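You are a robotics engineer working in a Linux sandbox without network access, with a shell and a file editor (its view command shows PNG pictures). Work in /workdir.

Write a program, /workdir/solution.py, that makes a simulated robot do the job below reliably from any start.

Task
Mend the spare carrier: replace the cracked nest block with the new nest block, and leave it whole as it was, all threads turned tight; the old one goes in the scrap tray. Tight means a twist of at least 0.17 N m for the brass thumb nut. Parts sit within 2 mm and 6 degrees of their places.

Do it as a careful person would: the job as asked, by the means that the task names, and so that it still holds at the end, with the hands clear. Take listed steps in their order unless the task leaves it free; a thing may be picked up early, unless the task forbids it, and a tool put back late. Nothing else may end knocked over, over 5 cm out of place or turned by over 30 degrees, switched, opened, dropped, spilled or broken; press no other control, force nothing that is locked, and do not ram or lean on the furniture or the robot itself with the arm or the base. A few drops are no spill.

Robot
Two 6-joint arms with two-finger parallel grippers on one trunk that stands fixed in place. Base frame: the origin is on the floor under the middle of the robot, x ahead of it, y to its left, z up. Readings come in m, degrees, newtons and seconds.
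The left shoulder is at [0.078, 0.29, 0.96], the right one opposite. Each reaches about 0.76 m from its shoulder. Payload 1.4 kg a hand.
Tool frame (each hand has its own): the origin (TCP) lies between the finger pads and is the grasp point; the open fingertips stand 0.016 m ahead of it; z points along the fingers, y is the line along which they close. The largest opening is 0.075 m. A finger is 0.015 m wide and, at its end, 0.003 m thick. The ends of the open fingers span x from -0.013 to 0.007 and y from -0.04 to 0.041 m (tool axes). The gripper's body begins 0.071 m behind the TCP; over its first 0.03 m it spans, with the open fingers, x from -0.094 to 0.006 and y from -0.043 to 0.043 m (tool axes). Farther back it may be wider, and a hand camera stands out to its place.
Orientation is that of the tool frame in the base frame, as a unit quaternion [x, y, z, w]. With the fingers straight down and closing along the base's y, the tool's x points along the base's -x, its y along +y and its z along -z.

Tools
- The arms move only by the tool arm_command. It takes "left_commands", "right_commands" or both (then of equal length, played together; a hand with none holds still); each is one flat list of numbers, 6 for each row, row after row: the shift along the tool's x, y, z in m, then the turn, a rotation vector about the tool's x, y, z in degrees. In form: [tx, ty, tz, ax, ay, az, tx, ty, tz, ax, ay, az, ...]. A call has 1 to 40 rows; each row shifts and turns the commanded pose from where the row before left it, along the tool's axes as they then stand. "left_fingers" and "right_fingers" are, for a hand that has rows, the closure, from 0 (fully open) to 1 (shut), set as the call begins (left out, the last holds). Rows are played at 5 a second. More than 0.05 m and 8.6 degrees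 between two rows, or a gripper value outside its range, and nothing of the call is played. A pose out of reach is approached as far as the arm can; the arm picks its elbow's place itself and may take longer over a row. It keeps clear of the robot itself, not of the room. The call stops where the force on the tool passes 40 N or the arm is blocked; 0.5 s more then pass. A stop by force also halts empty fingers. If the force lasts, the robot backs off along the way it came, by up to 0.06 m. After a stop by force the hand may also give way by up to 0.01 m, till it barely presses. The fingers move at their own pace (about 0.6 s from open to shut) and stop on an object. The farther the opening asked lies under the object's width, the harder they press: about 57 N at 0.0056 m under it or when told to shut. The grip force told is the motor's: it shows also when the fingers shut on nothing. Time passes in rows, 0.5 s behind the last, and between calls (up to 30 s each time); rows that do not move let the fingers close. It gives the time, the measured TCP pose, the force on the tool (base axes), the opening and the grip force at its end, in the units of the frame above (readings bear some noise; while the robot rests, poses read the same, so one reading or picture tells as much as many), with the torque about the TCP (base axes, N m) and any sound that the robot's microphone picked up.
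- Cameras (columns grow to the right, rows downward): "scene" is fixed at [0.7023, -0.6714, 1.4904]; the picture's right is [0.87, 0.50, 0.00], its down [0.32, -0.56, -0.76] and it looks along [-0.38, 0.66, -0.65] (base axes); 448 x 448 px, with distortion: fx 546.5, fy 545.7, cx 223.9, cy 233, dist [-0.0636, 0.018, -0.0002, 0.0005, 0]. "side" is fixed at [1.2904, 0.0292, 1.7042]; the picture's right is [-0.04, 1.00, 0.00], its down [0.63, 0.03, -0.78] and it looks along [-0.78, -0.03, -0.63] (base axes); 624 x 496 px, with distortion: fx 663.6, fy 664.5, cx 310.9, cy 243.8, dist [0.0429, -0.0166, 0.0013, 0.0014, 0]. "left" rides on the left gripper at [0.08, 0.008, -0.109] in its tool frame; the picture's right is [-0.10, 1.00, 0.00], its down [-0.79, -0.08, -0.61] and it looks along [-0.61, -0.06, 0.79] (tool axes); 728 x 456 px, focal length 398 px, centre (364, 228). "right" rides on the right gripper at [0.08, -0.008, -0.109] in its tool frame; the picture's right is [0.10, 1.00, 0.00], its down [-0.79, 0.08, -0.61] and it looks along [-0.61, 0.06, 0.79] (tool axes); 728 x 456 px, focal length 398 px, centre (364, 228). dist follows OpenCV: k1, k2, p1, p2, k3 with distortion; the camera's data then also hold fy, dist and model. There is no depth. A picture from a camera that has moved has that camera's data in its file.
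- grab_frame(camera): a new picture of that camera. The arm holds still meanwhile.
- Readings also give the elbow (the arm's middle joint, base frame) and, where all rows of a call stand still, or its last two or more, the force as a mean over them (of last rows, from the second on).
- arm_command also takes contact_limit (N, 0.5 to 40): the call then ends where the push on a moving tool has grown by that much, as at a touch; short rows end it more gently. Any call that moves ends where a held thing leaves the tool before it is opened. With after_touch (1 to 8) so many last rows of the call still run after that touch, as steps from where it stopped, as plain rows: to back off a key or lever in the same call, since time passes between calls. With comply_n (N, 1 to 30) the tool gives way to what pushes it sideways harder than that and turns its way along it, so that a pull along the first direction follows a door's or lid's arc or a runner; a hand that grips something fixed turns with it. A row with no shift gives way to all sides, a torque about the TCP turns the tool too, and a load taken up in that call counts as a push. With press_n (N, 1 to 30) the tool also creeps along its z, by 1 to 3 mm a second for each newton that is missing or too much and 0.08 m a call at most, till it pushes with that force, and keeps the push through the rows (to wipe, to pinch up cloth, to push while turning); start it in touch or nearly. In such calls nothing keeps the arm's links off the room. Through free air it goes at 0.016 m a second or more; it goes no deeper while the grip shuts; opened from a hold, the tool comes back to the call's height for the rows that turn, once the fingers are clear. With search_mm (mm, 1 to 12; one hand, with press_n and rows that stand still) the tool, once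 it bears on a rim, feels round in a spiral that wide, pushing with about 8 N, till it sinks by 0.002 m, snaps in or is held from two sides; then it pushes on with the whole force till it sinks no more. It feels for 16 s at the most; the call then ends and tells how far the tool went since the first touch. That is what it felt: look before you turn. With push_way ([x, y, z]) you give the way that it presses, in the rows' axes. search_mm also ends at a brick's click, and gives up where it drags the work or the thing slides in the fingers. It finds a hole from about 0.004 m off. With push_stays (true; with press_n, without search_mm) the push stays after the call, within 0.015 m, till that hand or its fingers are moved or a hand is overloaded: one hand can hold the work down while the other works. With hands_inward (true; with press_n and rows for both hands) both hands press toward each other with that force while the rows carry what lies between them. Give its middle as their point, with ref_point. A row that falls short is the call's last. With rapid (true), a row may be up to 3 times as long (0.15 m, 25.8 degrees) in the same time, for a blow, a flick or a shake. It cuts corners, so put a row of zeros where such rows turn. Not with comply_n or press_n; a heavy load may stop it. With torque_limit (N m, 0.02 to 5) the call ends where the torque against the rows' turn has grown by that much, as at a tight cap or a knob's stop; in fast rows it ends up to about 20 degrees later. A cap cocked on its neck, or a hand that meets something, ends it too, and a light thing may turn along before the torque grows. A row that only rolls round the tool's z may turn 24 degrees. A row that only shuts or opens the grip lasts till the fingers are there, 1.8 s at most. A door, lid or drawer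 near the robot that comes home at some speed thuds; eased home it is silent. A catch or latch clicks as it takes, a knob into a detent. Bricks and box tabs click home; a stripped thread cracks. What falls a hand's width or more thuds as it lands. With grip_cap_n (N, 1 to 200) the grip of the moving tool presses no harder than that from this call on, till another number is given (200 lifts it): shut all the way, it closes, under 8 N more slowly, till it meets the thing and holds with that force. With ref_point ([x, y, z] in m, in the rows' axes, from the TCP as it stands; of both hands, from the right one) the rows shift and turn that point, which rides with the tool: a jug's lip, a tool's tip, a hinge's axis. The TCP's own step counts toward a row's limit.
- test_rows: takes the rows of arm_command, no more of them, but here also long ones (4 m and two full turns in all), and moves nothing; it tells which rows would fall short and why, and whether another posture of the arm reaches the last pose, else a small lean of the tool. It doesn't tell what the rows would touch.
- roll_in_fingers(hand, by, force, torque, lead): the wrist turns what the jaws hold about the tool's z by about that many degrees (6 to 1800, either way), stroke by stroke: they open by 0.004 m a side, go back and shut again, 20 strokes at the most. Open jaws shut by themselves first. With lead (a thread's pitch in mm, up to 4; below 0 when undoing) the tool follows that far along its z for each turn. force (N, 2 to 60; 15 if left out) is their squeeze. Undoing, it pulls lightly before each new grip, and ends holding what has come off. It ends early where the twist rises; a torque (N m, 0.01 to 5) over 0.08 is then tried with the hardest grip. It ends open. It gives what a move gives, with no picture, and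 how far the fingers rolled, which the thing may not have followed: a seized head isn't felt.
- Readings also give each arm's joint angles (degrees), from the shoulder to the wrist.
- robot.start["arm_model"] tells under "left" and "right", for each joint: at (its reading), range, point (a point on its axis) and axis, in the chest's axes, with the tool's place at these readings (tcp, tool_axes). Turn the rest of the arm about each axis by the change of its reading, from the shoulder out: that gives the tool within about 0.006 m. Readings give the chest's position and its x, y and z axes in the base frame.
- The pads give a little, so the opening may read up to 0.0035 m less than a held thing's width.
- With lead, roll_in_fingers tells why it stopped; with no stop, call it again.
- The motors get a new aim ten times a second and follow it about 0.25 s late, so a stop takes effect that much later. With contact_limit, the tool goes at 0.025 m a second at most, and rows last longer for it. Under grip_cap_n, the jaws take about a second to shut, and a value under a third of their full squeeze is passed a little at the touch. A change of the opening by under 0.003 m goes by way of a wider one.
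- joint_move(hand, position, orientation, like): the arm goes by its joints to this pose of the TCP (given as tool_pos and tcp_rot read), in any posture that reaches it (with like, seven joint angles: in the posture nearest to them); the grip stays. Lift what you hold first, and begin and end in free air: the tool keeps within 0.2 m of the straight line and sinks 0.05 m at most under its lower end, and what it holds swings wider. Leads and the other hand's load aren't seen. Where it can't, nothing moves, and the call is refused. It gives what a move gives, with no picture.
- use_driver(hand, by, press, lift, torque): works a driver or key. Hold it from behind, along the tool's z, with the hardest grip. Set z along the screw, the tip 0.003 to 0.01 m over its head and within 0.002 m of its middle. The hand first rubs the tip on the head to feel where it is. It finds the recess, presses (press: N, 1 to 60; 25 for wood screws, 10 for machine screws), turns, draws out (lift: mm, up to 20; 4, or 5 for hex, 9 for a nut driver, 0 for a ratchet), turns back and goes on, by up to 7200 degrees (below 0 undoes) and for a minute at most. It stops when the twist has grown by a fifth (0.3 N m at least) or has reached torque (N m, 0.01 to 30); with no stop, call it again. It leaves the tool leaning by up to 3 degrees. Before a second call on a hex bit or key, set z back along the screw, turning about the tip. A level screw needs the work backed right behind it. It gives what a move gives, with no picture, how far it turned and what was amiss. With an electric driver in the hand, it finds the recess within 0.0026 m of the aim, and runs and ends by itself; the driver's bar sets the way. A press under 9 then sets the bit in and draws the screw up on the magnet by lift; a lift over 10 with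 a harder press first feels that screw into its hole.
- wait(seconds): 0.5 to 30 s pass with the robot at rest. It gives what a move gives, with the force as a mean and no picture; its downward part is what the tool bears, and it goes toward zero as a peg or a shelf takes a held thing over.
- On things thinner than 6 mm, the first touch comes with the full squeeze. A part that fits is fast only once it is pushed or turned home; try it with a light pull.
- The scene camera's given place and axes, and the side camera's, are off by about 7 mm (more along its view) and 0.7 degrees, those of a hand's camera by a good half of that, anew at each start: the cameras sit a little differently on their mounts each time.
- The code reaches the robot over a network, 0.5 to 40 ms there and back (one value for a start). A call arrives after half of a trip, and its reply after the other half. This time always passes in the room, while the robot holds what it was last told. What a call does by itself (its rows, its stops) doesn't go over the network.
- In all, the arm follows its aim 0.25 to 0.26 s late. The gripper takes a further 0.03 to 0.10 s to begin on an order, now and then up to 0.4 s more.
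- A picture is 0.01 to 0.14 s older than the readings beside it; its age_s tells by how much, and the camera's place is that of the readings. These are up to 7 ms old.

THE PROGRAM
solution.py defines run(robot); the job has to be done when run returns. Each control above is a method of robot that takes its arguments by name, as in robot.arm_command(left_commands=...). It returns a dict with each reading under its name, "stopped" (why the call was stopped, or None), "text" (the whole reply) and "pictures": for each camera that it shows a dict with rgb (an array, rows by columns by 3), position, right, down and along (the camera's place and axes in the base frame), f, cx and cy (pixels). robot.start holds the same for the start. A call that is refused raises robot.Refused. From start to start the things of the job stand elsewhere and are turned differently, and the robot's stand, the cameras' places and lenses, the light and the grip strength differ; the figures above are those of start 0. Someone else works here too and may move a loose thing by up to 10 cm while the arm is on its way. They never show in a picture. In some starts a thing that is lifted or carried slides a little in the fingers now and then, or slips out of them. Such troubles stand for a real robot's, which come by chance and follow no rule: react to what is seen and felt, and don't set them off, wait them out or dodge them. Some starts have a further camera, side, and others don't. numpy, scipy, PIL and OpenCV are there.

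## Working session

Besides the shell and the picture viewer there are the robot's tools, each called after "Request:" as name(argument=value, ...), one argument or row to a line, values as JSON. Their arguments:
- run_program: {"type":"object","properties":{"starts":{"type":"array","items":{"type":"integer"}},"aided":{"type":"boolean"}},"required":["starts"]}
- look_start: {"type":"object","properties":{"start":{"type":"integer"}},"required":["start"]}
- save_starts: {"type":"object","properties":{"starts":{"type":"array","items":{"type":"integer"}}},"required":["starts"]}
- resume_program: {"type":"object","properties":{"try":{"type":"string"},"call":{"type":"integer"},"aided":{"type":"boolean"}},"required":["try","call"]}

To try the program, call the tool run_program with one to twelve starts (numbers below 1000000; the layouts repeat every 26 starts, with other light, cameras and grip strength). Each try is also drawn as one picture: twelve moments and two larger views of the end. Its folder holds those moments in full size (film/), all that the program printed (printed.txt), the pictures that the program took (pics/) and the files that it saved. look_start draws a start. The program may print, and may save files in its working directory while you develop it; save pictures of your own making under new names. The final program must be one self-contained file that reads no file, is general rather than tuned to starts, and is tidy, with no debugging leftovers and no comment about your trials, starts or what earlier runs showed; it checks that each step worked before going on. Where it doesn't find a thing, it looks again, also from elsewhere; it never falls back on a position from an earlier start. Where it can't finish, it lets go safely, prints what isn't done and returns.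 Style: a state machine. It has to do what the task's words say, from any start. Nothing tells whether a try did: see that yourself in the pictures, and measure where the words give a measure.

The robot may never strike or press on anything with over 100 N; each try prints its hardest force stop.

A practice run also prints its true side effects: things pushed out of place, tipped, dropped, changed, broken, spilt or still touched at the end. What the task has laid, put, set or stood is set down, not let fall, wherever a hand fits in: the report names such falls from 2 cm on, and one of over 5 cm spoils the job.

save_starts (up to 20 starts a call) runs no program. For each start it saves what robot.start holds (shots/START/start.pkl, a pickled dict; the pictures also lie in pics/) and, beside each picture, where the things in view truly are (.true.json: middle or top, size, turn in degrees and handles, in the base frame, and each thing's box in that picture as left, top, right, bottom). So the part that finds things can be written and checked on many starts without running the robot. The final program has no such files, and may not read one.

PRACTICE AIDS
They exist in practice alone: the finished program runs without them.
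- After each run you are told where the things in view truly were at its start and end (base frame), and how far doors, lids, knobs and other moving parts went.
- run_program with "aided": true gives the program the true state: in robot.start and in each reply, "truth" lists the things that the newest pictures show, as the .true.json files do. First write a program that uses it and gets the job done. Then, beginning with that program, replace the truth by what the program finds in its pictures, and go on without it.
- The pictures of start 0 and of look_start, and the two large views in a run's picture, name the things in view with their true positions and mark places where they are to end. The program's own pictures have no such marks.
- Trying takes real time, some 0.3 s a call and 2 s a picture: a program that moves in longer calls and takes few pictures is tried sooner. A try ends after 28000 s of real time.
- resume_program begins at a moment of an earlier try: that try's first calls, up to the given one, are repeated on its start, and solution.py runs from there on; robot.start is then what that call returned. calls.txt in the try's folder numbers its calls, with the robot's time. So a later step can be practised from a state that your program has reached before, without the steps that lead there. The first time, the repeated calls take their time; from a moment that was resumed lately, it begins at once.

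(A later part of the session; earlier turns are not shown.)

```bash
cd /workdir && cat dev/job.py | head -c 29000
```

```text
from core import *


# ---------------------------------------------------------------- what is known of the bench

BLOCK_FACES = [(x, y, 24) for x in (-18, -11, 11, 18) for y in (-18, -9, 0, 9, 18)]
TRAY_FLOOR = [(x, y, 4) for x in (-45, 0, 45) for y in (-58, -29, 0, 29, 58)]
TRAY_FLOOR_HEIGHT = 4.0
OLD, NEW = 'brown', 'yellow'


def forward_of(pose, direction=0.0):
    """The pose of a thing that looks the same when turned by half a turn, with its x nearer to the direction."""
    return pose if abs(wrap(heading(pose) - direction)) <= 90 else pose @ at(yaw=180)


def first(found):
    return next((item for item in found if item is not None), None)


class Bench:
    """Finds the things in pictures, and keeps the poses of the carrier and its parts."""

    def __init__(self, robot):
        self.robot = robot
        self.cameras = [name for name in ('scene', 'side') if name in robot.start['pictures']]
        self.carrier, self.known = None, {}
        self.parts = {'block': (BLOCK, np.eye(4))}
        for end in (1, -1):
            self.parts['strap', end] = STRAP, at(0, end * STUD, STRAP_FOOT)
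            self.parts['nut', end] = NUT, at(0, end * STUD, STRAP_TOP)
        self.unsure = set()

    def overviews(self):
        for name in self.cameras:
            yield View(self.robot.grab_frame(camera=name)['pictures'][name])

    def solids(self, but=None):
        """The carrier and its parts as they stand, for hiding what lies behind them."""
        parts = [(shape, self.carrier @ pose) for name, (shape, pose) in self.parts.items() if name != but]
        return [(CARRIER, self.carrier)] + parts

    def assembly(self):
        """The outline of the carrier with those parts whose place is certain."""
        shape = Outline([(CARRIER, np.eye(4))] + [part for name, part in self.parts.items() if name not in self.unsure])
        shape.parts += [self.parts[name] for name in self.unsure if name in self.parts]
        return shape

    def spot_carrier(self, view):
        """The carrier anywhere in a picture, starting from patches that may be a nut or the old block."""
        shape = self.assembly()
        seeds = [(place, (-STUD, STUD)) for place in view.patches('yellow', PLATE + 0.03, 700)[:6]]
        seeds += [(place, (0,)) for place in view.patches(OLD, PLATE + 0.02, 2400)[:3]]
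        for place, shifts in seeds:
            poses = [level(place, PLATE, yaw) @ at(y=y) for yaw in range(-90, 90, 5) for y in shifts]
            pose, share, count = view.match(shape, poses, 12, spread(10, 8, 2, 3))
            if share > 0.55 and count > 200:
                return pose
        return None

    def see(self, arm, view=None, held=()):
        """A picture from the hand, by which the carrier's pose and the arm's errors are put right."""
        view, shape, pose = view or arm.look(), self.assembly(), None
        known = self.known.get(arm.hand)
        if known is not None:
            pose, share, count = view.match(shape, [known @ at(z=z) for z in (-3, 0, 3)], 7, spread(5, 4, 1, 1.5), held)
        if known is None or share < 0.55 or count < 80:
            near = self.carrier if known is None else known
            poses = [near @ at(z=z, yaw=yaw) for yaw in range(-12, 13, 3) for z in (-15, -5, 5, 15)]
            pose, share, count = view.match(shape, poses, 46, spread(20, 15, 4, 5), held)
            if share < 0.55 or count < 120:
                pose = self.spot_carrier(view)
        if pose is None:
            self.known.pop(arm.hand, None)
            raise Trouble('the carrier is not where it was last seen')
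        moved = known is None or (np.abs(offset(pose, known))[[0, 1, 5]] > (6, 6, 2.5)).any()
        if moved and known is not None:
            self.known.clear()
        self.carrier = self.known[arm.hand] = arm.learn(levelled(pose, PLATE) if moved else known, pose, moved)
        view.pose = self.carrier @ inv(pose) @ view.pose
        return view

    def nut_rise(self, view, end):
        """How far (mm) a nut stands above its seat."""
        others = self.solids(('nut', end))
        poses = [self.carrier @ at(0, end * STUD, STRAP_TOP + rise) for rise in np.arange(-1, 9, 0.5)]
        start = view.search(NUT, poses, blur=1, others=others)[0]
        pose, share, count = view.fit(NUT, start, spread(0.1, 3, 0.1, 0.01), (3, 2, 2), others)
        if share < 0.5 or count < 25:
            raise Trouble('a thumb nut is not seen on its stud')
        height = offset(pose, self.carrier)[2]
        self.parts['nut', end] = NUT, at(0, end * STUD, height)
        return height - STRAP_TOP

    def fit_strap(self, view, end, states, blur):
        """Fits of a strap, begun from the likeliest of some angles and heights: share, count, angle, height."""
        others = self.solids(('strap', end))
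        poses = [self.carrier @ self.strap_pose(end, *state) for state in states]
        for start in view.search(STRAP, poses, blur=blur, others=others, keep=5):
            pose, share, count = view.fit(STRAP, start, spread(0.4, 1.5, 1.5, 3), (2 * blur, blur + 1, 2, 2), others)
            local = inv(self.carrier) @ pose
            yield share, count, wrap(end * heading(local) - 60, 180) + 60, local[2, 3] / MM

    def strap_state(self, view, end):
        """How far (degrees) a strap's heel is swung toward the robot, and its height (mm) over the plate."""
        states = [(angle, height) for angle in range(-30, 150, 2) for height in self.strap_rests(angle)]
        share, count, angle, height = max(self.fit_strap(view, end, states, 2), key=lambda fit: fit[0] * fit[1] ** 0.5)
        if share < 0.5 or count < 25:
            raise Trouble('a strap clamp is not seen on its stud')
        self.parts['strap', end] = STRAP, self.strap_pose(end, angle, height)
        return angle, height

    def held_strap_height(self, view, end, angle, height):
        """The height of a strap that the fingers hold near an angle and a height; that height if they hide it."""
        states = [(angle + turn, height + rise) for turn in range(-6, 7, 2) for rise in range(-4, 5)]
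        share, count, _, seen = max(self.fit_strap(view, end, states, 1))
        return seen if share > 0.5 and count >= 15 else height

    @staticmethod
    def strap_rests(angle):
        """The heights at which a strap may lie: on its support, on the support's lugs, or on the plate."""
        return [height for height, low, high in ((10, -8, 8), (14, -30, -2), (14, 2, 80), (0, 70, 110),
                                                 (10, 70, 80), (14, 100, 150)) if low <= angle <= high]

    @staticmethod
    def strap_pose(end, angle, height):
        """A strap's pose on the carrier, with y toward its heel."""
        return at(0, end * STUD, height, end * angle + (0 if end > 0 else 180))

    def block_near(self, view, colour, poses, reach, sigma):
        pose, share, count = view.match(BLOCK, poses, reach, sigma, self.solids('block'))
        return pose if share > 0.52 and count > 60 and view.share_of(colour, pose, BLOCK_FACES) > 0.5 else None

    def spot_block(self, view, colour, near=None):
        """A loose block anywhere in a picture, standing on the bench, in a tray or on the carrier."""
        places = view.patches(colour, TABLE + 0.02, 4200)[:5]
        if near is not None:
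            places = sorted(places + [near[:2, 3]], key=lambda place: np.linalg.norm(place - near[:2, 3]))
        heights = TABLE + 0.003, TABLE + 0.014, PLATE + 0.003
        return first(self.block_near(view, colour, [level(place, z, yaw) for yaw in range(-90, 90, 6) for z in heights],
                                     24, spread(10, 10, 6, 4)) for place in places)

    def tray_near(self, view, poses, reach, others=()):
        pose, share, count = view.match(TRAY, poses, reach, spread(10, 3, 1, 3), self.solids() + list(others))
        found = share > 0.36 and count > 40 and view.share_of('orange', pose, TRAY_FLOOR, others) > 0.5
        return levelled(pose, TABLE) if found else None

    def spot_tray(self, view):
        return first(self.tray_near(view, [level(place, TABLE, yaw) for yaw in range(-90, 90, 4)], 20)
                     for place in view.patches('orange', TABLE + 0.02, 21000)[:2])


# ---------------------------------------------------------------- the job

LOOSE = 5.3         # mm that a nut is undone: the strap clears its lugs and the nut stays on the thread
PITCH = 1.0         # mm of a nut's thread
TIGHT = 0.17        # N m
NUT_GRIP, STRAP_GRIP, BLOCK_GRIP = 30.0, 40.0, 50.0
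SWUNG = 88.0        # degrees that a strap is swung to free the block
CARRY = 16.5        # mm over the plate at which a block passes above the pins and below the loosened nuts
LANE = -55.0        # x of the free strip along the front of the plate
HOVER = 58.0        # mm over the plate at which the fingertips clear everything on the carrier
ROOM = 5.0          # degrees that every joint keeps from its limit
OWN_HAND = {1: 'left', -1: 'right'}


class Nut:
    """A thumb nut's height over its seat: its turns are counted, and pictures check the count."""

    def __init__(self):
        self.rise, self.doubt, self.tight = 0.0, 0.05 ** 2, True

    def turned(self, angle):
        self.rise += angle / 360 * PITCH
        self.doubt += 0.06 ** 2 * abs(angle) / 360

    def seen(self, rise):
        self.doubt += max(0, abs(rise - self.rise) - 0.8) ** 2
        trust = self.doubt / (self.doubt + 0.3 ** 2)
        self.rise += trust * (rise - self.rise)
        self.doubt *= 1 - trust


class Job:
    """The state machine. Each state looks first, does one step, checks it and names the next state."""
    TRIES = 6
    CARRYING = 'scrap', 'seat', 'hand_over'

    def __init__(self, robot):
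        self.robot, self.bench = robot, Bench(robot)
        self.arms = {hand: Arm(robot, hand) for hand in ('left', 'right')}
        self.arm, self.parked = self.arms['left'], set()
        self.nuts, self.end, self.wanted = {1: Nut(), -1: Nut()}, 1, OLD
        self.block, self.tray, self.in_hand = None, None, None
        self.left_to_do = ['free the cracked block', 'put it in the scrap tray', 'seat the new block',
                           'clamp it and tighten the nuts']
        self.state, self.visits = 'survey', Counter()

    def run(self):
        while self.state != 'finish':
            self.step()
        self.guarded(self.let_go)
        for arm in self.arms.values():
            self.guarded(self.park, arm)
        print('Not done: %s.' % '; '.join(self.left_to_do) if self.left_to_do else 'The carrier is mended.')

    def step(self):
        key = self.state, self.end, self.wanted
        self.visits[key] += 1
        try:
            self.state = getattr(self, self.state)() if self.visits[key] <= self.TRIES else 'finish'
        except (Trouble, self.robot.Refused) as trouble:
            print('%s: %s' % (key[0], trouble))
            if self.state in self.CARRYING and self.holds_block() and self.visits[key] % 2:
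                return
            self.guarded(self.let_go)
            self.guarded(self.back_off, self.arm)
            if self.arm.astray:
                self.guarded(self.park, self.arm)
            if self.state in self.CARRYING:
                self.state = 'pick'

    def guarded(self, action, *arguments):
        for _ in range(2):
            try:
                return action(*arguments)
            except (Trouble, self.robot.Refused) as trouble:
                print('%s: %s' % (action.__name__, trouble))

    def done(self, step):
        if step in self.left_to_do:
            self.left_to_do.remove(step)

    # ------------------------------------------------------------ getting about

    @property
    def carrier(self):
        return self.bench.known.get(self.arm.hand, self.bench.carrier)

    @property
    def nut(self):
        return self.nuts[self.end]

    def holds_block(self):
        return self.in_hand is not None and self.arm.gripping and 40 < self.arm.opening < 46.5

    def let_go(self):
        """Sets a held block down on whatever lies below it, and frees the fingers."""
        arm = self.arm
        if self.holds_block():
            for _ in range(12):
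                before = arm.pose
                arm.move(lifted(before, -9), pace=3)
                if before[2, 3] - arm.pose[2, 3] < 3 * MM:
                    break
            self.block = arm.pose @ self.in_hand
        self.in_hand = None
        if arm.gripping:
            arm.jaws(arm.opening + (4 if arm.opening < 21 else 12))

    @staticmethod
    def back_off(arm):
        """Lifts a hand that is low till it clears the things on the bench."""
        rise = (PLATE - arm.pose[2, 3]) / MM + HOVER + FINGERTIP
        if rise > 5 and arm.posture(lifted(arm.pose, rise)) is not None:
            arm.move(lifted(arm.pose, rise), pace=10)
        elif rise > 5:
            arm.follow([arm.raised(arm.joints, arm.pose[2, 3] + rise * MM * part / 6) for part in range(1, 7)])

    def park(self, arm):
        if arm.hand not in self.parked:
            side = 1 if arm.hand == 'left' else -1
            self.back_off(arm)
            arm.travel(grip_pose(250, 470 * side, 1000, 30 * side, 12))
            self.parked.add(arm.hand)
            if arm.astray:
                self.guarded(arm.anchor)

    def use(self, hand):
        """Makes way for an arm; one that has not seen the carrier yet looks at it from well above."""
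        self.park(self.arms['left' if hand == 'right' else 'right'])
        self.parked.discard(hand)
        self.arm = self.arms[hand]
        for attempt in range(3):
            if hand in self.bench.known:
                break
            if attempt:
                self.park(self.arm)
                self.parked.discard(hand)
                self.find_carrier()
            self.view_from_above(self.bench.carrier, (0, 35, -35)[attempt])
            self.guarded(self.bench.see, self.arm)
        if hand not in self.bench.known:
            raise Trouble('the %s hand does not see the carrier' % hand)
        return self.arm

    def view_from_above(self, thing, turn=0.0):
        """Brings the open hand to where its camera looks down on a thing."""
        arm = self.arm
        x, y = thing[:2, 3] - arm.chain.points[0, :2]
        facing = level(thing[:2, 3], PLATE, np.degrees(np.arctan2(y, x)))
        pose = first(pose for ahead in (15, -25, -65, -105, -145) for pitch in (12, 22)
                     for pose in [facing @ grip_pose(ahead, 0, 95, turn, pitch)] if arm.room(pose) > ROOM)
        if pose is None:
            raise Trouble('the %s hand cannot get near enough to look' % arm.hand)
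        if arm.opening < 70:
            arm.jaws(75)
        arm.travel(pose)

    def find_carrier(self):
        pose = first(self.bench.spot_carrier(view) for view in self.bench.overviews())
        if pose is not None:
            self.bench.carrier = levelled(pose, PLATE)
        return pose is not None

    # ------------------------------------------------------------ states

    def survey(self):
        """Finds the carrier, from the fixed cameras or else by looking along the bench."""
        for arm in self.arms.values():
            self.park(arm)
        if not self.find_carrier():
            pose = first(self.bench.spot_carrier(view) for view in self.sweep())
            if pose is None:
                raise Trouble('the carrier is not to be seen')
            self.bench.carrier = levelled(pose, PLATE)
        return 'loosen'

    def sweep(self):
        """Pictures from the hands, from several places over the bench."""
        for hand, side in (('left', 1), ('right', -1)):
            self.park(self.arms['left' if hand == 'right' else 'right'])
            self.parked.discard(hand)
            self.arm = self.arms[hand]
            self.arm.jaws(75)
            for yaw in (-40, -10, 20):
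                self.arm.travel(at(0, 300 * side, 0, yaw * side) @ grip_pose(420, 0, 980, 0, 15))
                yield self.arm.look()

    def loosen(self):
        """Undoes a thumb nut as far as its thread safely allows."""
        self.nut.tight = False
        grasp = self.reach_nut(1)
        self.run_nut(grasp, LOOSE)
        self.leave_nut(grasp)
        return 'swing_out' if self.wanted == OLD else 'swing_in'

    def swing_out(self):
        """Lifts a strap out of its support and lays it crosswise beside the block."""
        self.swing(SWUNG, 0.0)
        if self.end > 0:
            self.end = -1
            return 'loosen'
        self.done('free the cracked block')
        self.block = self.carrier
        return 'pick'

    def pick(self):
        """Takes the wanted block, wherever it is, with a hand that can also bring it to its goal."""
        bench = self.bench
        if self.wanted == OLD:
            self.find_tray()
        if 'block' in bench.parts:
            self.block = self.carrier @ bench.parts['block'][1]
        else:
            self.find_block()
        if self.wanted == OLD and self.in_tray(self.block):
            return self.scrapped()
        if self.wanted == NEW and self.seated(self.block):
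            return self.new_seated()
        hand, pitch, turn, direct = self.plan_pick()
        arm = self.use(hand)
        if 'block' in bench.parts:
            self.block = self.carrier @ bench.parts['block'][1]
        arm.jaws(58)
        self.block = forward_of(self.block, turn)
        arm.travel(self.over(self.block, pitch))
        self.block = forward_of(self.see_block(), turn)
        arm.move(lifted(self.block_grip(self.block, pitch), 18))
        arm.settle(lifted(self.block_grip(self.block, pitch), 18), 1.5, 3)
        self.block = forward_of(self.see_block(), turn)
        grip = self.block_grip(self.block, pitch)
        arm.move(grip, pace=5)
        arm.settle(grip, 2, 1.5, 3)
        arm.jaws(0, BLOCK_GRIP)
        bench.parts.pop('block', None)
        self.in_hand = inv(arm.pose) @ self.block
        if not self.holds_block():
            raise Trouble('the fingers shut to %.0f mm, not on the block' % arm.opening)
        raised = level(self.block[:2, 3], max(self.block[2, 3] + 0.006, PLATE + CARRY * MM), heading(self.block))
        self.carry(raised, pace=4)
        self.measure_in_hand(arm.look())
        arm.settle(raised @ inv(self.in_hand), 2.5, 2, 3)
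        return 'hand_over' if not direct else 'scrap' if self.wanted == OLD else 'seat'

    def scrap(self):
        """Sets the cracked block down in the scrap tray."""
        arm = self.arm
        for _ in range(3):
            spot = self.spot_in_tray(arm, self.tray, self.in_hand)
            if spot is None:
                raise Trouble('the scrap tray is out of reach')
            above = level(spot[:2, 3], PLATE + 0.021, heading(spot))
            self.carry(*self.route(above))
            view = arm.look()
            self.measure_in_hand(view)
            tray = self.bench.tray_near(view, [self.tray @ at(yaw=yaw) for yaw in range(-12, 13, 3)], 30,
                                        [(BLOCK, arm.pose @ self.in_hand)])
            before, self.tray = self.tray, tray
            if tray is None:
                self.find_tray(before)
            if np.linalg.norm(self.tray[:2, 3] - before[:2, 3]) < 0.04:
                break
        spot = self.spot_in_tray(arm, self.tray, self.in_hand)
        if spot is None:
            raise Trouble('the scrap tray is out of reach')
        self.carry(level(spot[:2, 3], above[2, 3], heading(spot)), lifted(spot, 6), pace=6)
        self.set_down(spot)
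        self.block = self.bench.spot_block(arm.look(), OLD, spot)
        if self.block is None or not self.in_tray(self.block):
            raise Trouble('the cracked block is not seen in the scrap tray')
        return self.scrapped()

    def scrapped(self):
        self.done('put it in the scrap tray')
        self.wanted, self.block = NEW, None
        return 'pick'

    def hand_over(self):
        """Sets the block down on the front of the plate, where either hand can take it."""
        spot = self.carrier @ at(LANE)
        self.carry(*self.route(lifted(spot, CARRY)))
        self.see_held()
        spot = self.carrier @ at(LANE)
        self.carry(lifted(spot, 6), pace=5)
        self.set_down(spot)
        return 'pick'

    def seat(self):
        """Slides the new block in under the nuts and lowers it on to the two pins."""
        arm = self.arm
        self.carry(*self.route(self.carrier @ at(LANE, 0, CARRY)))
        self.see_held()
        self.hold_at(at(-36, 0, CARRY), 1.5)
        for _ in range(4):
            self.hold_at(at(0, 0, CARRY), 1.5)
            for _ in range(4):
                self.see_held()
                miss = offset(arm.pose @ self.in_hand, self.carrier)
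                if np.hypot(*miss[:2]) + 0.55 * abs(miss[5]) < 0.9 and miss[2] < 12.5:
                    break
                self.hold_at(at(0, 0, 10.5), 0.45)
            if self.press_home():
                break
        else:
            self.carry(self.carrier @ at(0, 0, CARRY), self.carrier @ at(LANE, 0, CARRY), pace=6)
            raise Trouble('the new block does not go on to the pins')
        self.set_down(self.carrier)
        view = self.bench.see(arm)
        self.block = self.bench.block_near(view, NEW, [self.carrier @ at(z=z) for z in (0, 4, 8)], 5, spread(3, 4, 4, 3))
        if self.block is None or not self.seated(self.block):
            raise Trouble('the new block is not seen sitting flat on the pins')
        return self.new_seated()

    def new_seated(self):
        self.bench.parts['block'] = BLOCK, np.eye(4)
        self.done('seat the new block')
        self.end = 1
        return 'swing_in'

    def swing_in(self):
        """Lifts a strap, swings its toe over the block and lowers its heel into the support."""
        self.swing(0.0, STRAP_FOOT)
        return 'tighten'

    def tighten(self):
        """Runs a thumb nut down, and then turns it by steps till the twist is felt to be enough."""
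        grasp = self.reach_nut(-1)
        self.run_nut(grasp, 0.3)
        self.snug(grasp)
        self.nut.tight = True
        self.leave_nut(grasp)
        if self.nuts[-self.end].tight:
            return 'inspect'
        self.end = -self.end
        return 'swing_in'

    def inspect(self):
        """Looks at each end of the carrier, and goes back to a clamp that has shifted."""
        bench = self.bench
        for self.end in (self.end, -self.end):
            arm = self.use(OWN_HAND[self.end])
            arm.jaws(33)
            arm.travel(self.heel_pose(self.heel_pitch(), 0, 42))
            view = bench.see(arm)
            angle, height = bench.strap_state(view, self.end)
            if abs(angle) > 5.5 or abs(height - STRAP_FOOT) > 2:
                print('inspect: a strap lies at %.0f degrees and %.0f mm' % (angle, height))
                return 'loosen'
        block = bench.block_near(view, NEW, [self.carrier], 4, spread(3, 3, 3, 3))
        if block is None or not self.seated(block):
            raise Trouble('the new block is not seen in its place')
        self.done('clamp it and tighten the nuts')
        return 'finish'

    # ------------------------------------------------------------ the nuts

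    def plan_turns(self):
        """The hand, pitch and range of yaw with which the nut is best turned."""
        plans = []
        for hand in OWN_HAND[self.end], OWN_HAND[-self.end]:
            carrier = self.bench.known.get(hand, self.bench.carrier)
            for pitch in (10, 15, 20, 25):
                yaws = []
                for yaw in range(-170, 171, 5):
                    poses = (carrier @ grip_pose(0, self.end * STUD, z, yaw, pitch) for z in (HOVER - 4, 28))
                    yaws = yaws + [yaw] if all(self.arms[hand].room(pose) > ROOM + 2 for pose in poses) else []
                    if len(yaws) > 8:
                        worth = yaws[-1] - yaws[0] - 5 * pitch + 40 * (hand == self.arm.hand)
                        plans.append((worth, hand, pitch, float(yaws[0]), float(yaws[-1])))
        if not plans:
            raise Trouble('a thumb nut is out of reach')
        return max(plans)[1:]

    def nut_pose(self, grasp, yaw, above=0.0):
        height = STRAP_TOP + max(self.nut.rise, 0) + 4.5 + 8 * np.sin(np.radians(grasp.pitch)) + above
        return self.carrier @ grip_pose(0, self.end * STUD, height, yaw, grasp.pitch)

    def reach_nut(self, way):
        """Puts the open fingers round the nut, ready for a stroke: way is 1 to undo it and -1 to do it up."""
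        for _ in range(3):
            hand, pitch, low, high = self.plan_turns()
            informed = hand in self.bench.known
            arm = self.use(hand)
            if informed:
                break
        grasp = SimpleNamespace(pitch=pitch, way=way, yaw=0.0)
        grasp.start, grasp.stop = (low, high)[::way]
        self.bench.unsure.add(('nut', self.end))
        arm.jaws(39)
        for grasp.yaw in (grasp.stop, (low + high) / 2, grasp.start):
            arm.travel(self.carrier @ grip_pose(0, self.end * STUD, HOVER - 4, grasp.yaw, pitch))
            view = self.bench.see(arm)
        self.nut.seen(self.bench.nut_rise(view, self.end))
        arm.settle(self.nut_pose(grasp, grasp.yaw, 16), 2, 3)
        arm.move(self.nut_pose(grasp, grasp.yaw), pace=5)
        return grasp

    def leave_nut(self, grasp):
        self.bench.parts['nut', self.end] = NUT, at(0, self.end * STUD, STRAP_TOP + self.nut.rise)
        self.bench.unsure.discard(('nut', self.end))
        self.arm.move(self.carrier @ grip_pose(0, self.end * STUD, HOVER, grasp.yaw, grasp.pitch), pace=10)

    def roll(self, grasp, yaw, holding, **options):
        """Turns the hand about the stud: with the thread if it holds the nut, else in a low arch."""
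        count, turn = int(abs(yaw - grasp.yaw) / (16 if holding else 20)) + 1, yaw - grasp.yaw
        poses = [self.nut_pose(grasp, grasp.yaw + share * turn,
                               share * turn / 360 * PITCH if holding else 2 * min(1, 4 * share, 4 * (1 - share)))
                 for share in np.arange(1, count + 1) / count]
        before = self.arm.joints[5]
        try:
            self.arm.move(*poses, swing=24, **options)
        except Trouble:
            turn = np.sign(turn) * abs(np.degrees(self.arm.joints[5] - before))
            raise
        finally:
            grasp.yaw += turn
            self.nut.turned(turn * holding)

    def take_nut(self, grasp, yaw, force):
        if abs(grasp.yaw - yaw) > 1:
            self.roll(grasp, yaw, False)
        self.arm.settle(self.nut_pose(grasp, yaw), 2.2, 1.7, 4)
        self.arm.jaws(0, force)
        if not 20.5 < self.arm.opening < 26:
            raise Trouble('the fingers shut to %.0f mm, not on the nut' % self.arm.opening)

    def run_nut(self, grasp, goal):
        """Turns the nut, stroke by stroke, to a height over its seat."""
        for _ in range(30):
            wanted = (goal - self.nut.rise) * grasp.way / PITCH * 360
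            if wanted < 30:
                return
            self.take_nut(grasp, grasp.start, NUT_GRIP)
            self.roll(grasp, grasp.start + grasp.way * min(wanted, abs(grasp.stop - grasp.start)), True)
            self.arm.jaws(39)
            self.nut.seen(self.bench.nut_rise(self.bench.see(self.arm), self.end))
        raise Trouble('the thumb nut does not follow the fingers')

    def snug(self, grasp):
        """Tightens by small steps; the twist is the reading less that of the same steps with an empty hand."""
        arm, middle = self.arm, (grasp.start + grasp.stop) / 2
        half = min(45, (grasp.start - grasp.stop) / 2)
        yaws = np.linspace(middle + half, middle - half, 9)
        self.roll(grasp, yaws[0], False)
        arm.settle(self.nut_pose(grasp, yaws[0]), 2.2, 1.7, 4)
        friction = []
        for yaw in yaws[1:]:
            self.roll(grasp, yaw, False, rest=3)
            friction.append(arm.moment[2])
        friction = np.convolve(np.pad(friction, 1, 'edge'), [0.25, 0.5, 0.25], 'valid')
        force = NUT_GRIP
        for _ in range(7):
            self.take_nut(grasp, yaws[0], force)
            twists = [0.0, 0.0]
            for yaw, idle in zip(yaws[1:], friction):
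                self.roll(grasp, yaw, True, rest=3)
                twists.append(arm.moment[2] - idle)
                if np.mean(twists[-2:]) > 1.7 * TIGHT or np.median(twists[-4:]) > 1.3 * TIGHT:
                    arm.jaws(39)
                    if self.bench.nut_rise(self.bench.see(arm), self.end) > 1.0:
                        raise Trouble('the thumb nut is stiff but stands above its seat')
                    self.nut.rise = 0.0
                    return
            arm.jaws(39)
            if np.median(twists) > 0.5 * TIGHT:
                force += 7
        raise Trouble('the thumb nut does not get tight')

    # ------------------------------------------------------------ the straps

    def heel_pose(self, pit
```

```bash
cd /workdir && sed -n '/the straps$/,$p' dev/job.py
```

```text
    # ------------------------------------------------------------ the straps

    def heel_pose(self, pitch, angle, height, carrier=None):
        """The fingers across a strap's heel, leaning outward so that they keep off the nut."""
        carrier = self.carrier if carrier is None else carrier
        return carrier @ Bench.strap_pose(self.end, angle, height) @ grip_pose(0, 20.3, 10.8, -90, pitch)

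    def heel_pitch(self):
        pitch = first(pitch for pitch in (33, 37, 41) if self.arm.room(
            *[self.heel_pose(pitch, angle, height) for angle in (0, 45, 90) for height in (0, 40)]) > ROOM)
        if pitch is None:
            raise Trouble('a strap clamp is out of reach')
        return pitch

    def swing(self, goal, rest):
        """Takes a strap by its heel, lifts it against the nut, swings it to an angle and lays it down."""
        bench, end = self.bench, self.end
        arm = self.use(OWN_HAND[end])
        pitch = self.heel_pitch()
        bench.unsure.add(('strap', end))
        arm.jaws(33)
        angle = wrap(end * heading(bench.parts['strap', end][1]) - 60, 180) + 60
        for _ in range(3):
            arm.travel(self.heel_pose(pitch, angle, 42))
            view, before = bench.see(arm), angle
            angle, height = bench.strap_state(view, end)
            if abs(angle - before) < 15:
                break
        if not self.lies(angle, height, goal, rest):
            top = STRAP_FOOT + self.nut.rise
            self.take_heel(pitch, angle, height)
            self.turn_heel(pitch, angle, goal, self.lift_heel(pitch, angle, height, top))
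            self.lay_heel(pitch, goal, rest, top)
            self.release_heel(pitch, goal, rest)
            angle, height = bench.strap_state(bench.see(arm), end)
        if not self.lies(angle, height, goal, rest):
            raise Trouble('the strap lies at %.0f degrees and %.0f mm, not at %.0f and %.0f' % (angle, height, goal, rest))

    @staticmethod
    def lies(angle, height, goal, rest):
        return abs(angle - goal) < (4.2 if rest else 6) and abs(height - rest) < 2

    def take_heel(self, pitch, angle, height):
        arm = self.arm
        for short in (15, 5):
            near = self.heel_pose(pitch, angle, height) @ at(z=-short)
            arm.move(near, pace=8)
            arm.settle(near, 1.8, 1.5, 4, near[:3, 2])
            self.bench.see(arm)
        grip = self.heel_pose(pitch, angle, height)
        arm.move(grip, pace=3)
        arm.settle(grip, 2.2, 0.9, 5, grip[:3, 2])
        if arm.miss(grip)[:3] @ grip[:3, 2] > 1.8 * MM:
            raise Trouble('the fingers do not get down beside the strap')
        arm.jaws(0, STRAP_GRIP)
        self.check_heel()

    def check_heel(self):
        if not 16.5 < self.arm.opening < 21:
            raise Trouble('the fingers are %.0f mm apart, not on the strap' % self.arm.opening)

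    def lift_heel(self, pitch, angle, height, top):
        """Draws the strap up against the nut; gives the height to aim at for keeping it there."""
        arm, below = self.arm, height - self.arm.pose[2, 3] / MM
        for pull in (8, 12, 16):
            arm.move(self.heel_pose(pitch, angle, top + pull), pace=4)
            self.check_heel()
            view = self.bench.see(arm)
            if self.bench.held_strap_height(view, self.end, angle, min(top, below + arm.pose[2, 3] / MM)) > top - 1.2:
                return top + pull
        raise Trouble('the strap does not rise to the nut')

    def turn_heel(self, pitch, angle, goal, height):
        """Swings the lifted strap; where its heel first passes a lug, a picture shows if it has caught."""
        lug = 16 if goal > angle else 60
        for stop in [lug] * (min(angle, goal) < lug - 5 < max(angle, goal) - 10) + [goal]:
            before = heading(self.carrier)
            turn = np.linspace(angle, stop, int(abs(stop - angle) / 7) + 2)[1:]
            self.arm.move(*[self.heel_pose(pitch, step, height) for step in turn])
            self.check_heel()
            self.bench.see(self.arm)
            if abs(wrap(heading(self.carrier) - before)) > 5:
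                raise Trouble('the carrier turns with the strap')
            angle = stop

    def release_heel(self, pitch, angle, height):
        """Opens the fingers no wider than there is room for beside the strap, and draws them out."""
        self.arm.jaws(29 if height else 23.5)
        self.arm.move(self.heel_pose(pitch, angle, height + 5) @ at(z=-12), pace=5)
        self.arm.jaws(33)
        self.arm.move(self.heel_pose(pitch, angle, 42), pace=10)

    def lay_heel(self, pitch, angle, rest, top):
        """Lowers the strap; where it stays on a lug or an edge, it is rocked to and fro."""
        arm = self.arm
        arm.settle(self.heel_pose(pitch, angle, top - 0.5), 1.0, 2.5, 3)
        for rock in (0, 4, -4, 8, -8):
            arm.move(self.heel_pose(pitch, angle + rock, rest - 2), pace=4)
            if rock:
                arm.move(self.heel_pose(pitch, angle, rest - 2), pace=4)
            if arm.miss(self.heel_pose(pitch, angle, rest))[2] > -2 * MM:
                break
        arm.settle(self.heel_pose(pitch, angle, rest), 1.2, 3, 2)

    # ------------------------------------------------------------ the blocks

    @staticmethod
    def block_grip(block, pitch):
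        """The fingers on the two ends of a block's raised middle."""
        return block @ grip_pose(3, 0, 18, 0, pitch)

    def over(self, block, pitch):
        return self.block_grip(level(block[:2, 3], PLATE + (HOVER - 18) * MM, heading(block)), pitch)

    def in_tray(self, block):
        x, y, z = offset(block, self.tray)[:3]
        return abs(x) < 48 and abs(y) < 60 and z < 20

    def seated(self, block):
        miss = offset(forward_of(block, heading(self.carrier)), self.carrier)
        return (np.abs(miss) < (1.5, 1.5, 1.5, 2, 2.5, 2.5)).all()

    def find_tray(self, near=None):
        """Finds the scrap tray, with the arms out of the way if need be."""
        bench = self.bench
        self.tray = first(bench.spot_tray(view) for view in bench.overviews())
        if self.tray is None and self.in_hand is None:
            for arm in self.arms.values():
                self.park(arm)
            self.tray = first(bench.spot_tray(view) for views in (bench.overviews(), self.sweep()) for view in views)
        if self.tray is None:
            if self.in_hand is not None:
                self.carry(*self.route(self.carrier @ at(LANE, 0, CARRY)))
            raise Trouble('the scrap tray is not to be seen')

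    def find_block(self):
        """Finds a loose block: where it was last, else by the fixed cameras, else by looking along the bench."""
        bench, last, self.block = self.bench, self.block, None
        if last is not None and self.arm.hand not in self.parked:
            self.view_from_above(last)
            self.block = bench.spot_block(self.arm.look(), self.wanted, last)
        if self.block is not None:
            return
        for views in (bench.overviews(), self.cleared(), self.sweep()):
            rough = first(bench.spot_block(view, self.wanted) for view in views)
            if rough is not None:
                self.use(min(self.arms, key=lambda hand: np.linalg.norm(self.arms[hand].chain.points[0, :2] - rough[:2, 3])))
                self.view_from_above(rough)
                self.block = bench.spot_block(self.arm.look(), self.wanted, rough)
                if self.block is not None:
                    return
        raise Trouble('the %s block is not to be seen' % self.wanted)

    def cleared(self):
        """Pictures from the fixed cameras with both arms out of the way."""
        for arm in self.arms.values():
            self.park(arm)
        yield from self.bench.overviews()

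    def see_block(self):
        """The block's pose afresh, from the hand above it."""
        bench, arm = self.bench, self.arm
        if 'block' in bench.parts:
            bench.see(arm)
            return self.carrier @ bench.parts['block'][1]
        view = arm.look()
        poses = [self.block @ at(z=z, yaw=yaw) for z in (-4, 0, 4) for yaw in (-6, -3, 0, 3, 6)]
        pose = bench.block_near(view, self.wanted, poses, 16, spread(8, 4, 2, 4))
        if pose is None:
            raise Trouble('the block is no longer where it was')
        upright = np.degrees(np.arccos(pose[2, 2])) < 4
        return levelled(pose, pose[2, 3]) if upright else pose

    def spot_in_tray(self, arm, tray, in_hand):
        """Where in the scrap tray the arm can best set the block down, or None."""
        spots = []
        for x, y in ((0, 0), (-8, 0), (0, 20), (0, -20), (-8, 20), (-8, -20)):
            for yaw in range(-75, 76, 15):
                spot = level(apply(forward_of(tray), (x * MM, y * MM, 0))[:2], TABLE + TRAY_FLOOR_HEIGHT * MM, yaw)
                room = arm.room(*[lifted(spot, z) @ inv(in_hand) for z in (0, 55)])
                if room > ROOM:
                    spots.append((min(room, 18) - 0.3 * abs(x) - 0.1 * abs(y) - 0.03 * abs(yaw), len(spots), spot))
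        return max(spots)[2] if spots else None

    def plan_pick(self):
        """The hand, its pitch and its heading for taking the block, and whether it gets to the goal with it."""
        plans = []
        for hand, arm in self.arms.items():
            carrier = self.bench.known.get(hand, self.bench.carrier)
            for block in (self.block, self.block @ at(yaw=180)):
                for pitch in (28, 33, 38):
                    grip = self.block_grip(block, pitch)
                    room = arm.room(grip, self.over(block, pitch))
                    camera = offset(grip @ arm.mount, carrier)
                    if room < ROOM or camera[2] < 75 and np.hypot(camera[0], abs(camera[1]) - STUD) < 55:
                        continue
                    in_hand = inv(grip) @ block
                    if self.wanted == OLD:
                        direct = self.spot_in_tray(arm, self.tray, in_hand) is not None
                    else:
                        direct = arm.room(*[carrier @ at(z=z) @ inv(in_hand) for z in (0, 38)]) > ROOM
                    worth = 100 * direct + min(room, 15) - pitch + 5 * (hand == self.arm.hand) - 0.05 * abs(heading(block))
                    plans.append((worth, hand, pitch, heading(block), direct))
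        if not plans:
            raise Trouble('the block is out of reach')
        return max(plans)[1:]

    def route(self, goal):
        """Poses for a held block that lead to a goal round the front of the nuts, or else over them."""
        start = self.arm.pose @ self.in_hand
        (x0, y0), (x1, y1) = offset(start, self.carrier)[:2], offset(goal, self.carrier)[:2]
        turn = heading(self.carrier)
        if np.hypot(x1 - x0, y1 - y0) < 30 or min(abs(y0), abs(y1)) > 115 and y0 * y1 > 0:
            return [goal]
        between = abs(x0) < 25 and abs(y0) < 5 and abs(wrap(heading(start) - turn)) < 6
        if not between and x0 > LANE + 10 and abs(y0) < 125:
            high = PLATE + 0.05
            return [level(start[:2, 3], high, heading(start)), level(goal[:2, 3], high, heading(goal)), goal]
        height = max(start[2, 3], goal[2, 3]) if not between else PLATE + CARRY * MM
        above = level(start[:2, 3], height, heading(start))
        entry = level(apply(self.carrier, (LANE * MM, np.clip(y0, -125, 125) * MM, 0))[:2], height, turn)
        leave = level(apply(self.carrier, (LANE * MM, np.clip(y1, -100, 100) * MM, 0))[:2], goal[2, 3], turn)
        return [above, entry, leave, goal]

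    def carry(self, *poses, pace=14.0):
        """Moves the held block through poses, and checks that it is still held."""
        arm = self.arm
        try:
            arm.move(*[pose @ inv(self.in_hand) for pose in poses], pace=pace)
        finally:
            self.block = arm.pose @ self.in_hand
        if not self.holds_block():
            raise Trouble('the block has slipped out of the fingers')

    def hold_at(self, pose, within):
        """Brings the held block to a pose on the carrier; from too low down it goes up first."""
        goal, held = self.carrier @ pose, self.arm.pose @ self.in_hand
        x, y, z = offset(held, goal)[:3]
        self.carry(*[lifted(held, 2 - z)] * bool(z < -1.5 and np.hypot(x, y) > 3), goal, pace=6)
        self.arm.settle(goal @ inv(self.in_hand), within, 1.2)

    def measure_in_hand(self, view):
        """Finds how the block sits in the fingers, where it may have slid or tipped."""
        tool = self.arm.pose
        held = tool @ self.in_hand
        pinch = inv(held) @ tool @ at(z=8)
        poses = [held @ pinch @ at(pitch=pitch) @ inv(pinch) @ at(z=z) for pitch in range(-18, 19, 3) for z in (-6, -3, 0, 3)]
        sigma = np.r_[np.array([4, 1.0, 4]) * MM, np.radians([1.5, 6, 1.5])]
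        pose, share, count = view.match(BLOCK, poses, 6, sigma)
        if share < 0.45 or count < 40:
            raise Trouble('the block is not seen in the fingers')
        self.in_hand = inv(view.pose @ inv(self.arm.mount)) @ pose

    def see_held(self):
        view = self.arm.look()
        self.measure_in_hand(view)
        self.bench.see(self.arm, view, [(BLOCK, self.arm.pose @ self.in_hand)])

    def press_home(self):
        """Lowers the block from just over the pins, circling a little if it does not sink; tells if it is down."""
        for radius in (0, 1.2, 2.4):
            circle = [at(radius * np.cos(a), radius * np.sin(a), 2) for a in np.arange(8 * (radius > 0)) * np.pi / 4]
            self.carry(*[self.carrier @ pose for pose in circle + [at(z=-3)]], pace=2.5)
            if offset(self.block, self.carrier)[2] < 3:
                self.see_held()
                miss = offset(self.arm.pose @ self.in_hand, self.carrier)
                if miss[2] < 2 and np.abs(miss[3:5]).max() < 3:
                    return True
        return False

    def set_down(self, spot):
        """Presses the block lightly on to what bears it, lets go and lifts the hand clear."""
        arm = self.arm
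        self.carry(lifted(spot, -3), pace=3)
        arm.move(arm.pose)
        arm.jaws(57)
        self.in_hand = None
        arm.move(lifted(arm.pose, 20), pace=7)
        self.back_off(arm)


def run(robot):
    Job(robot).run()
```

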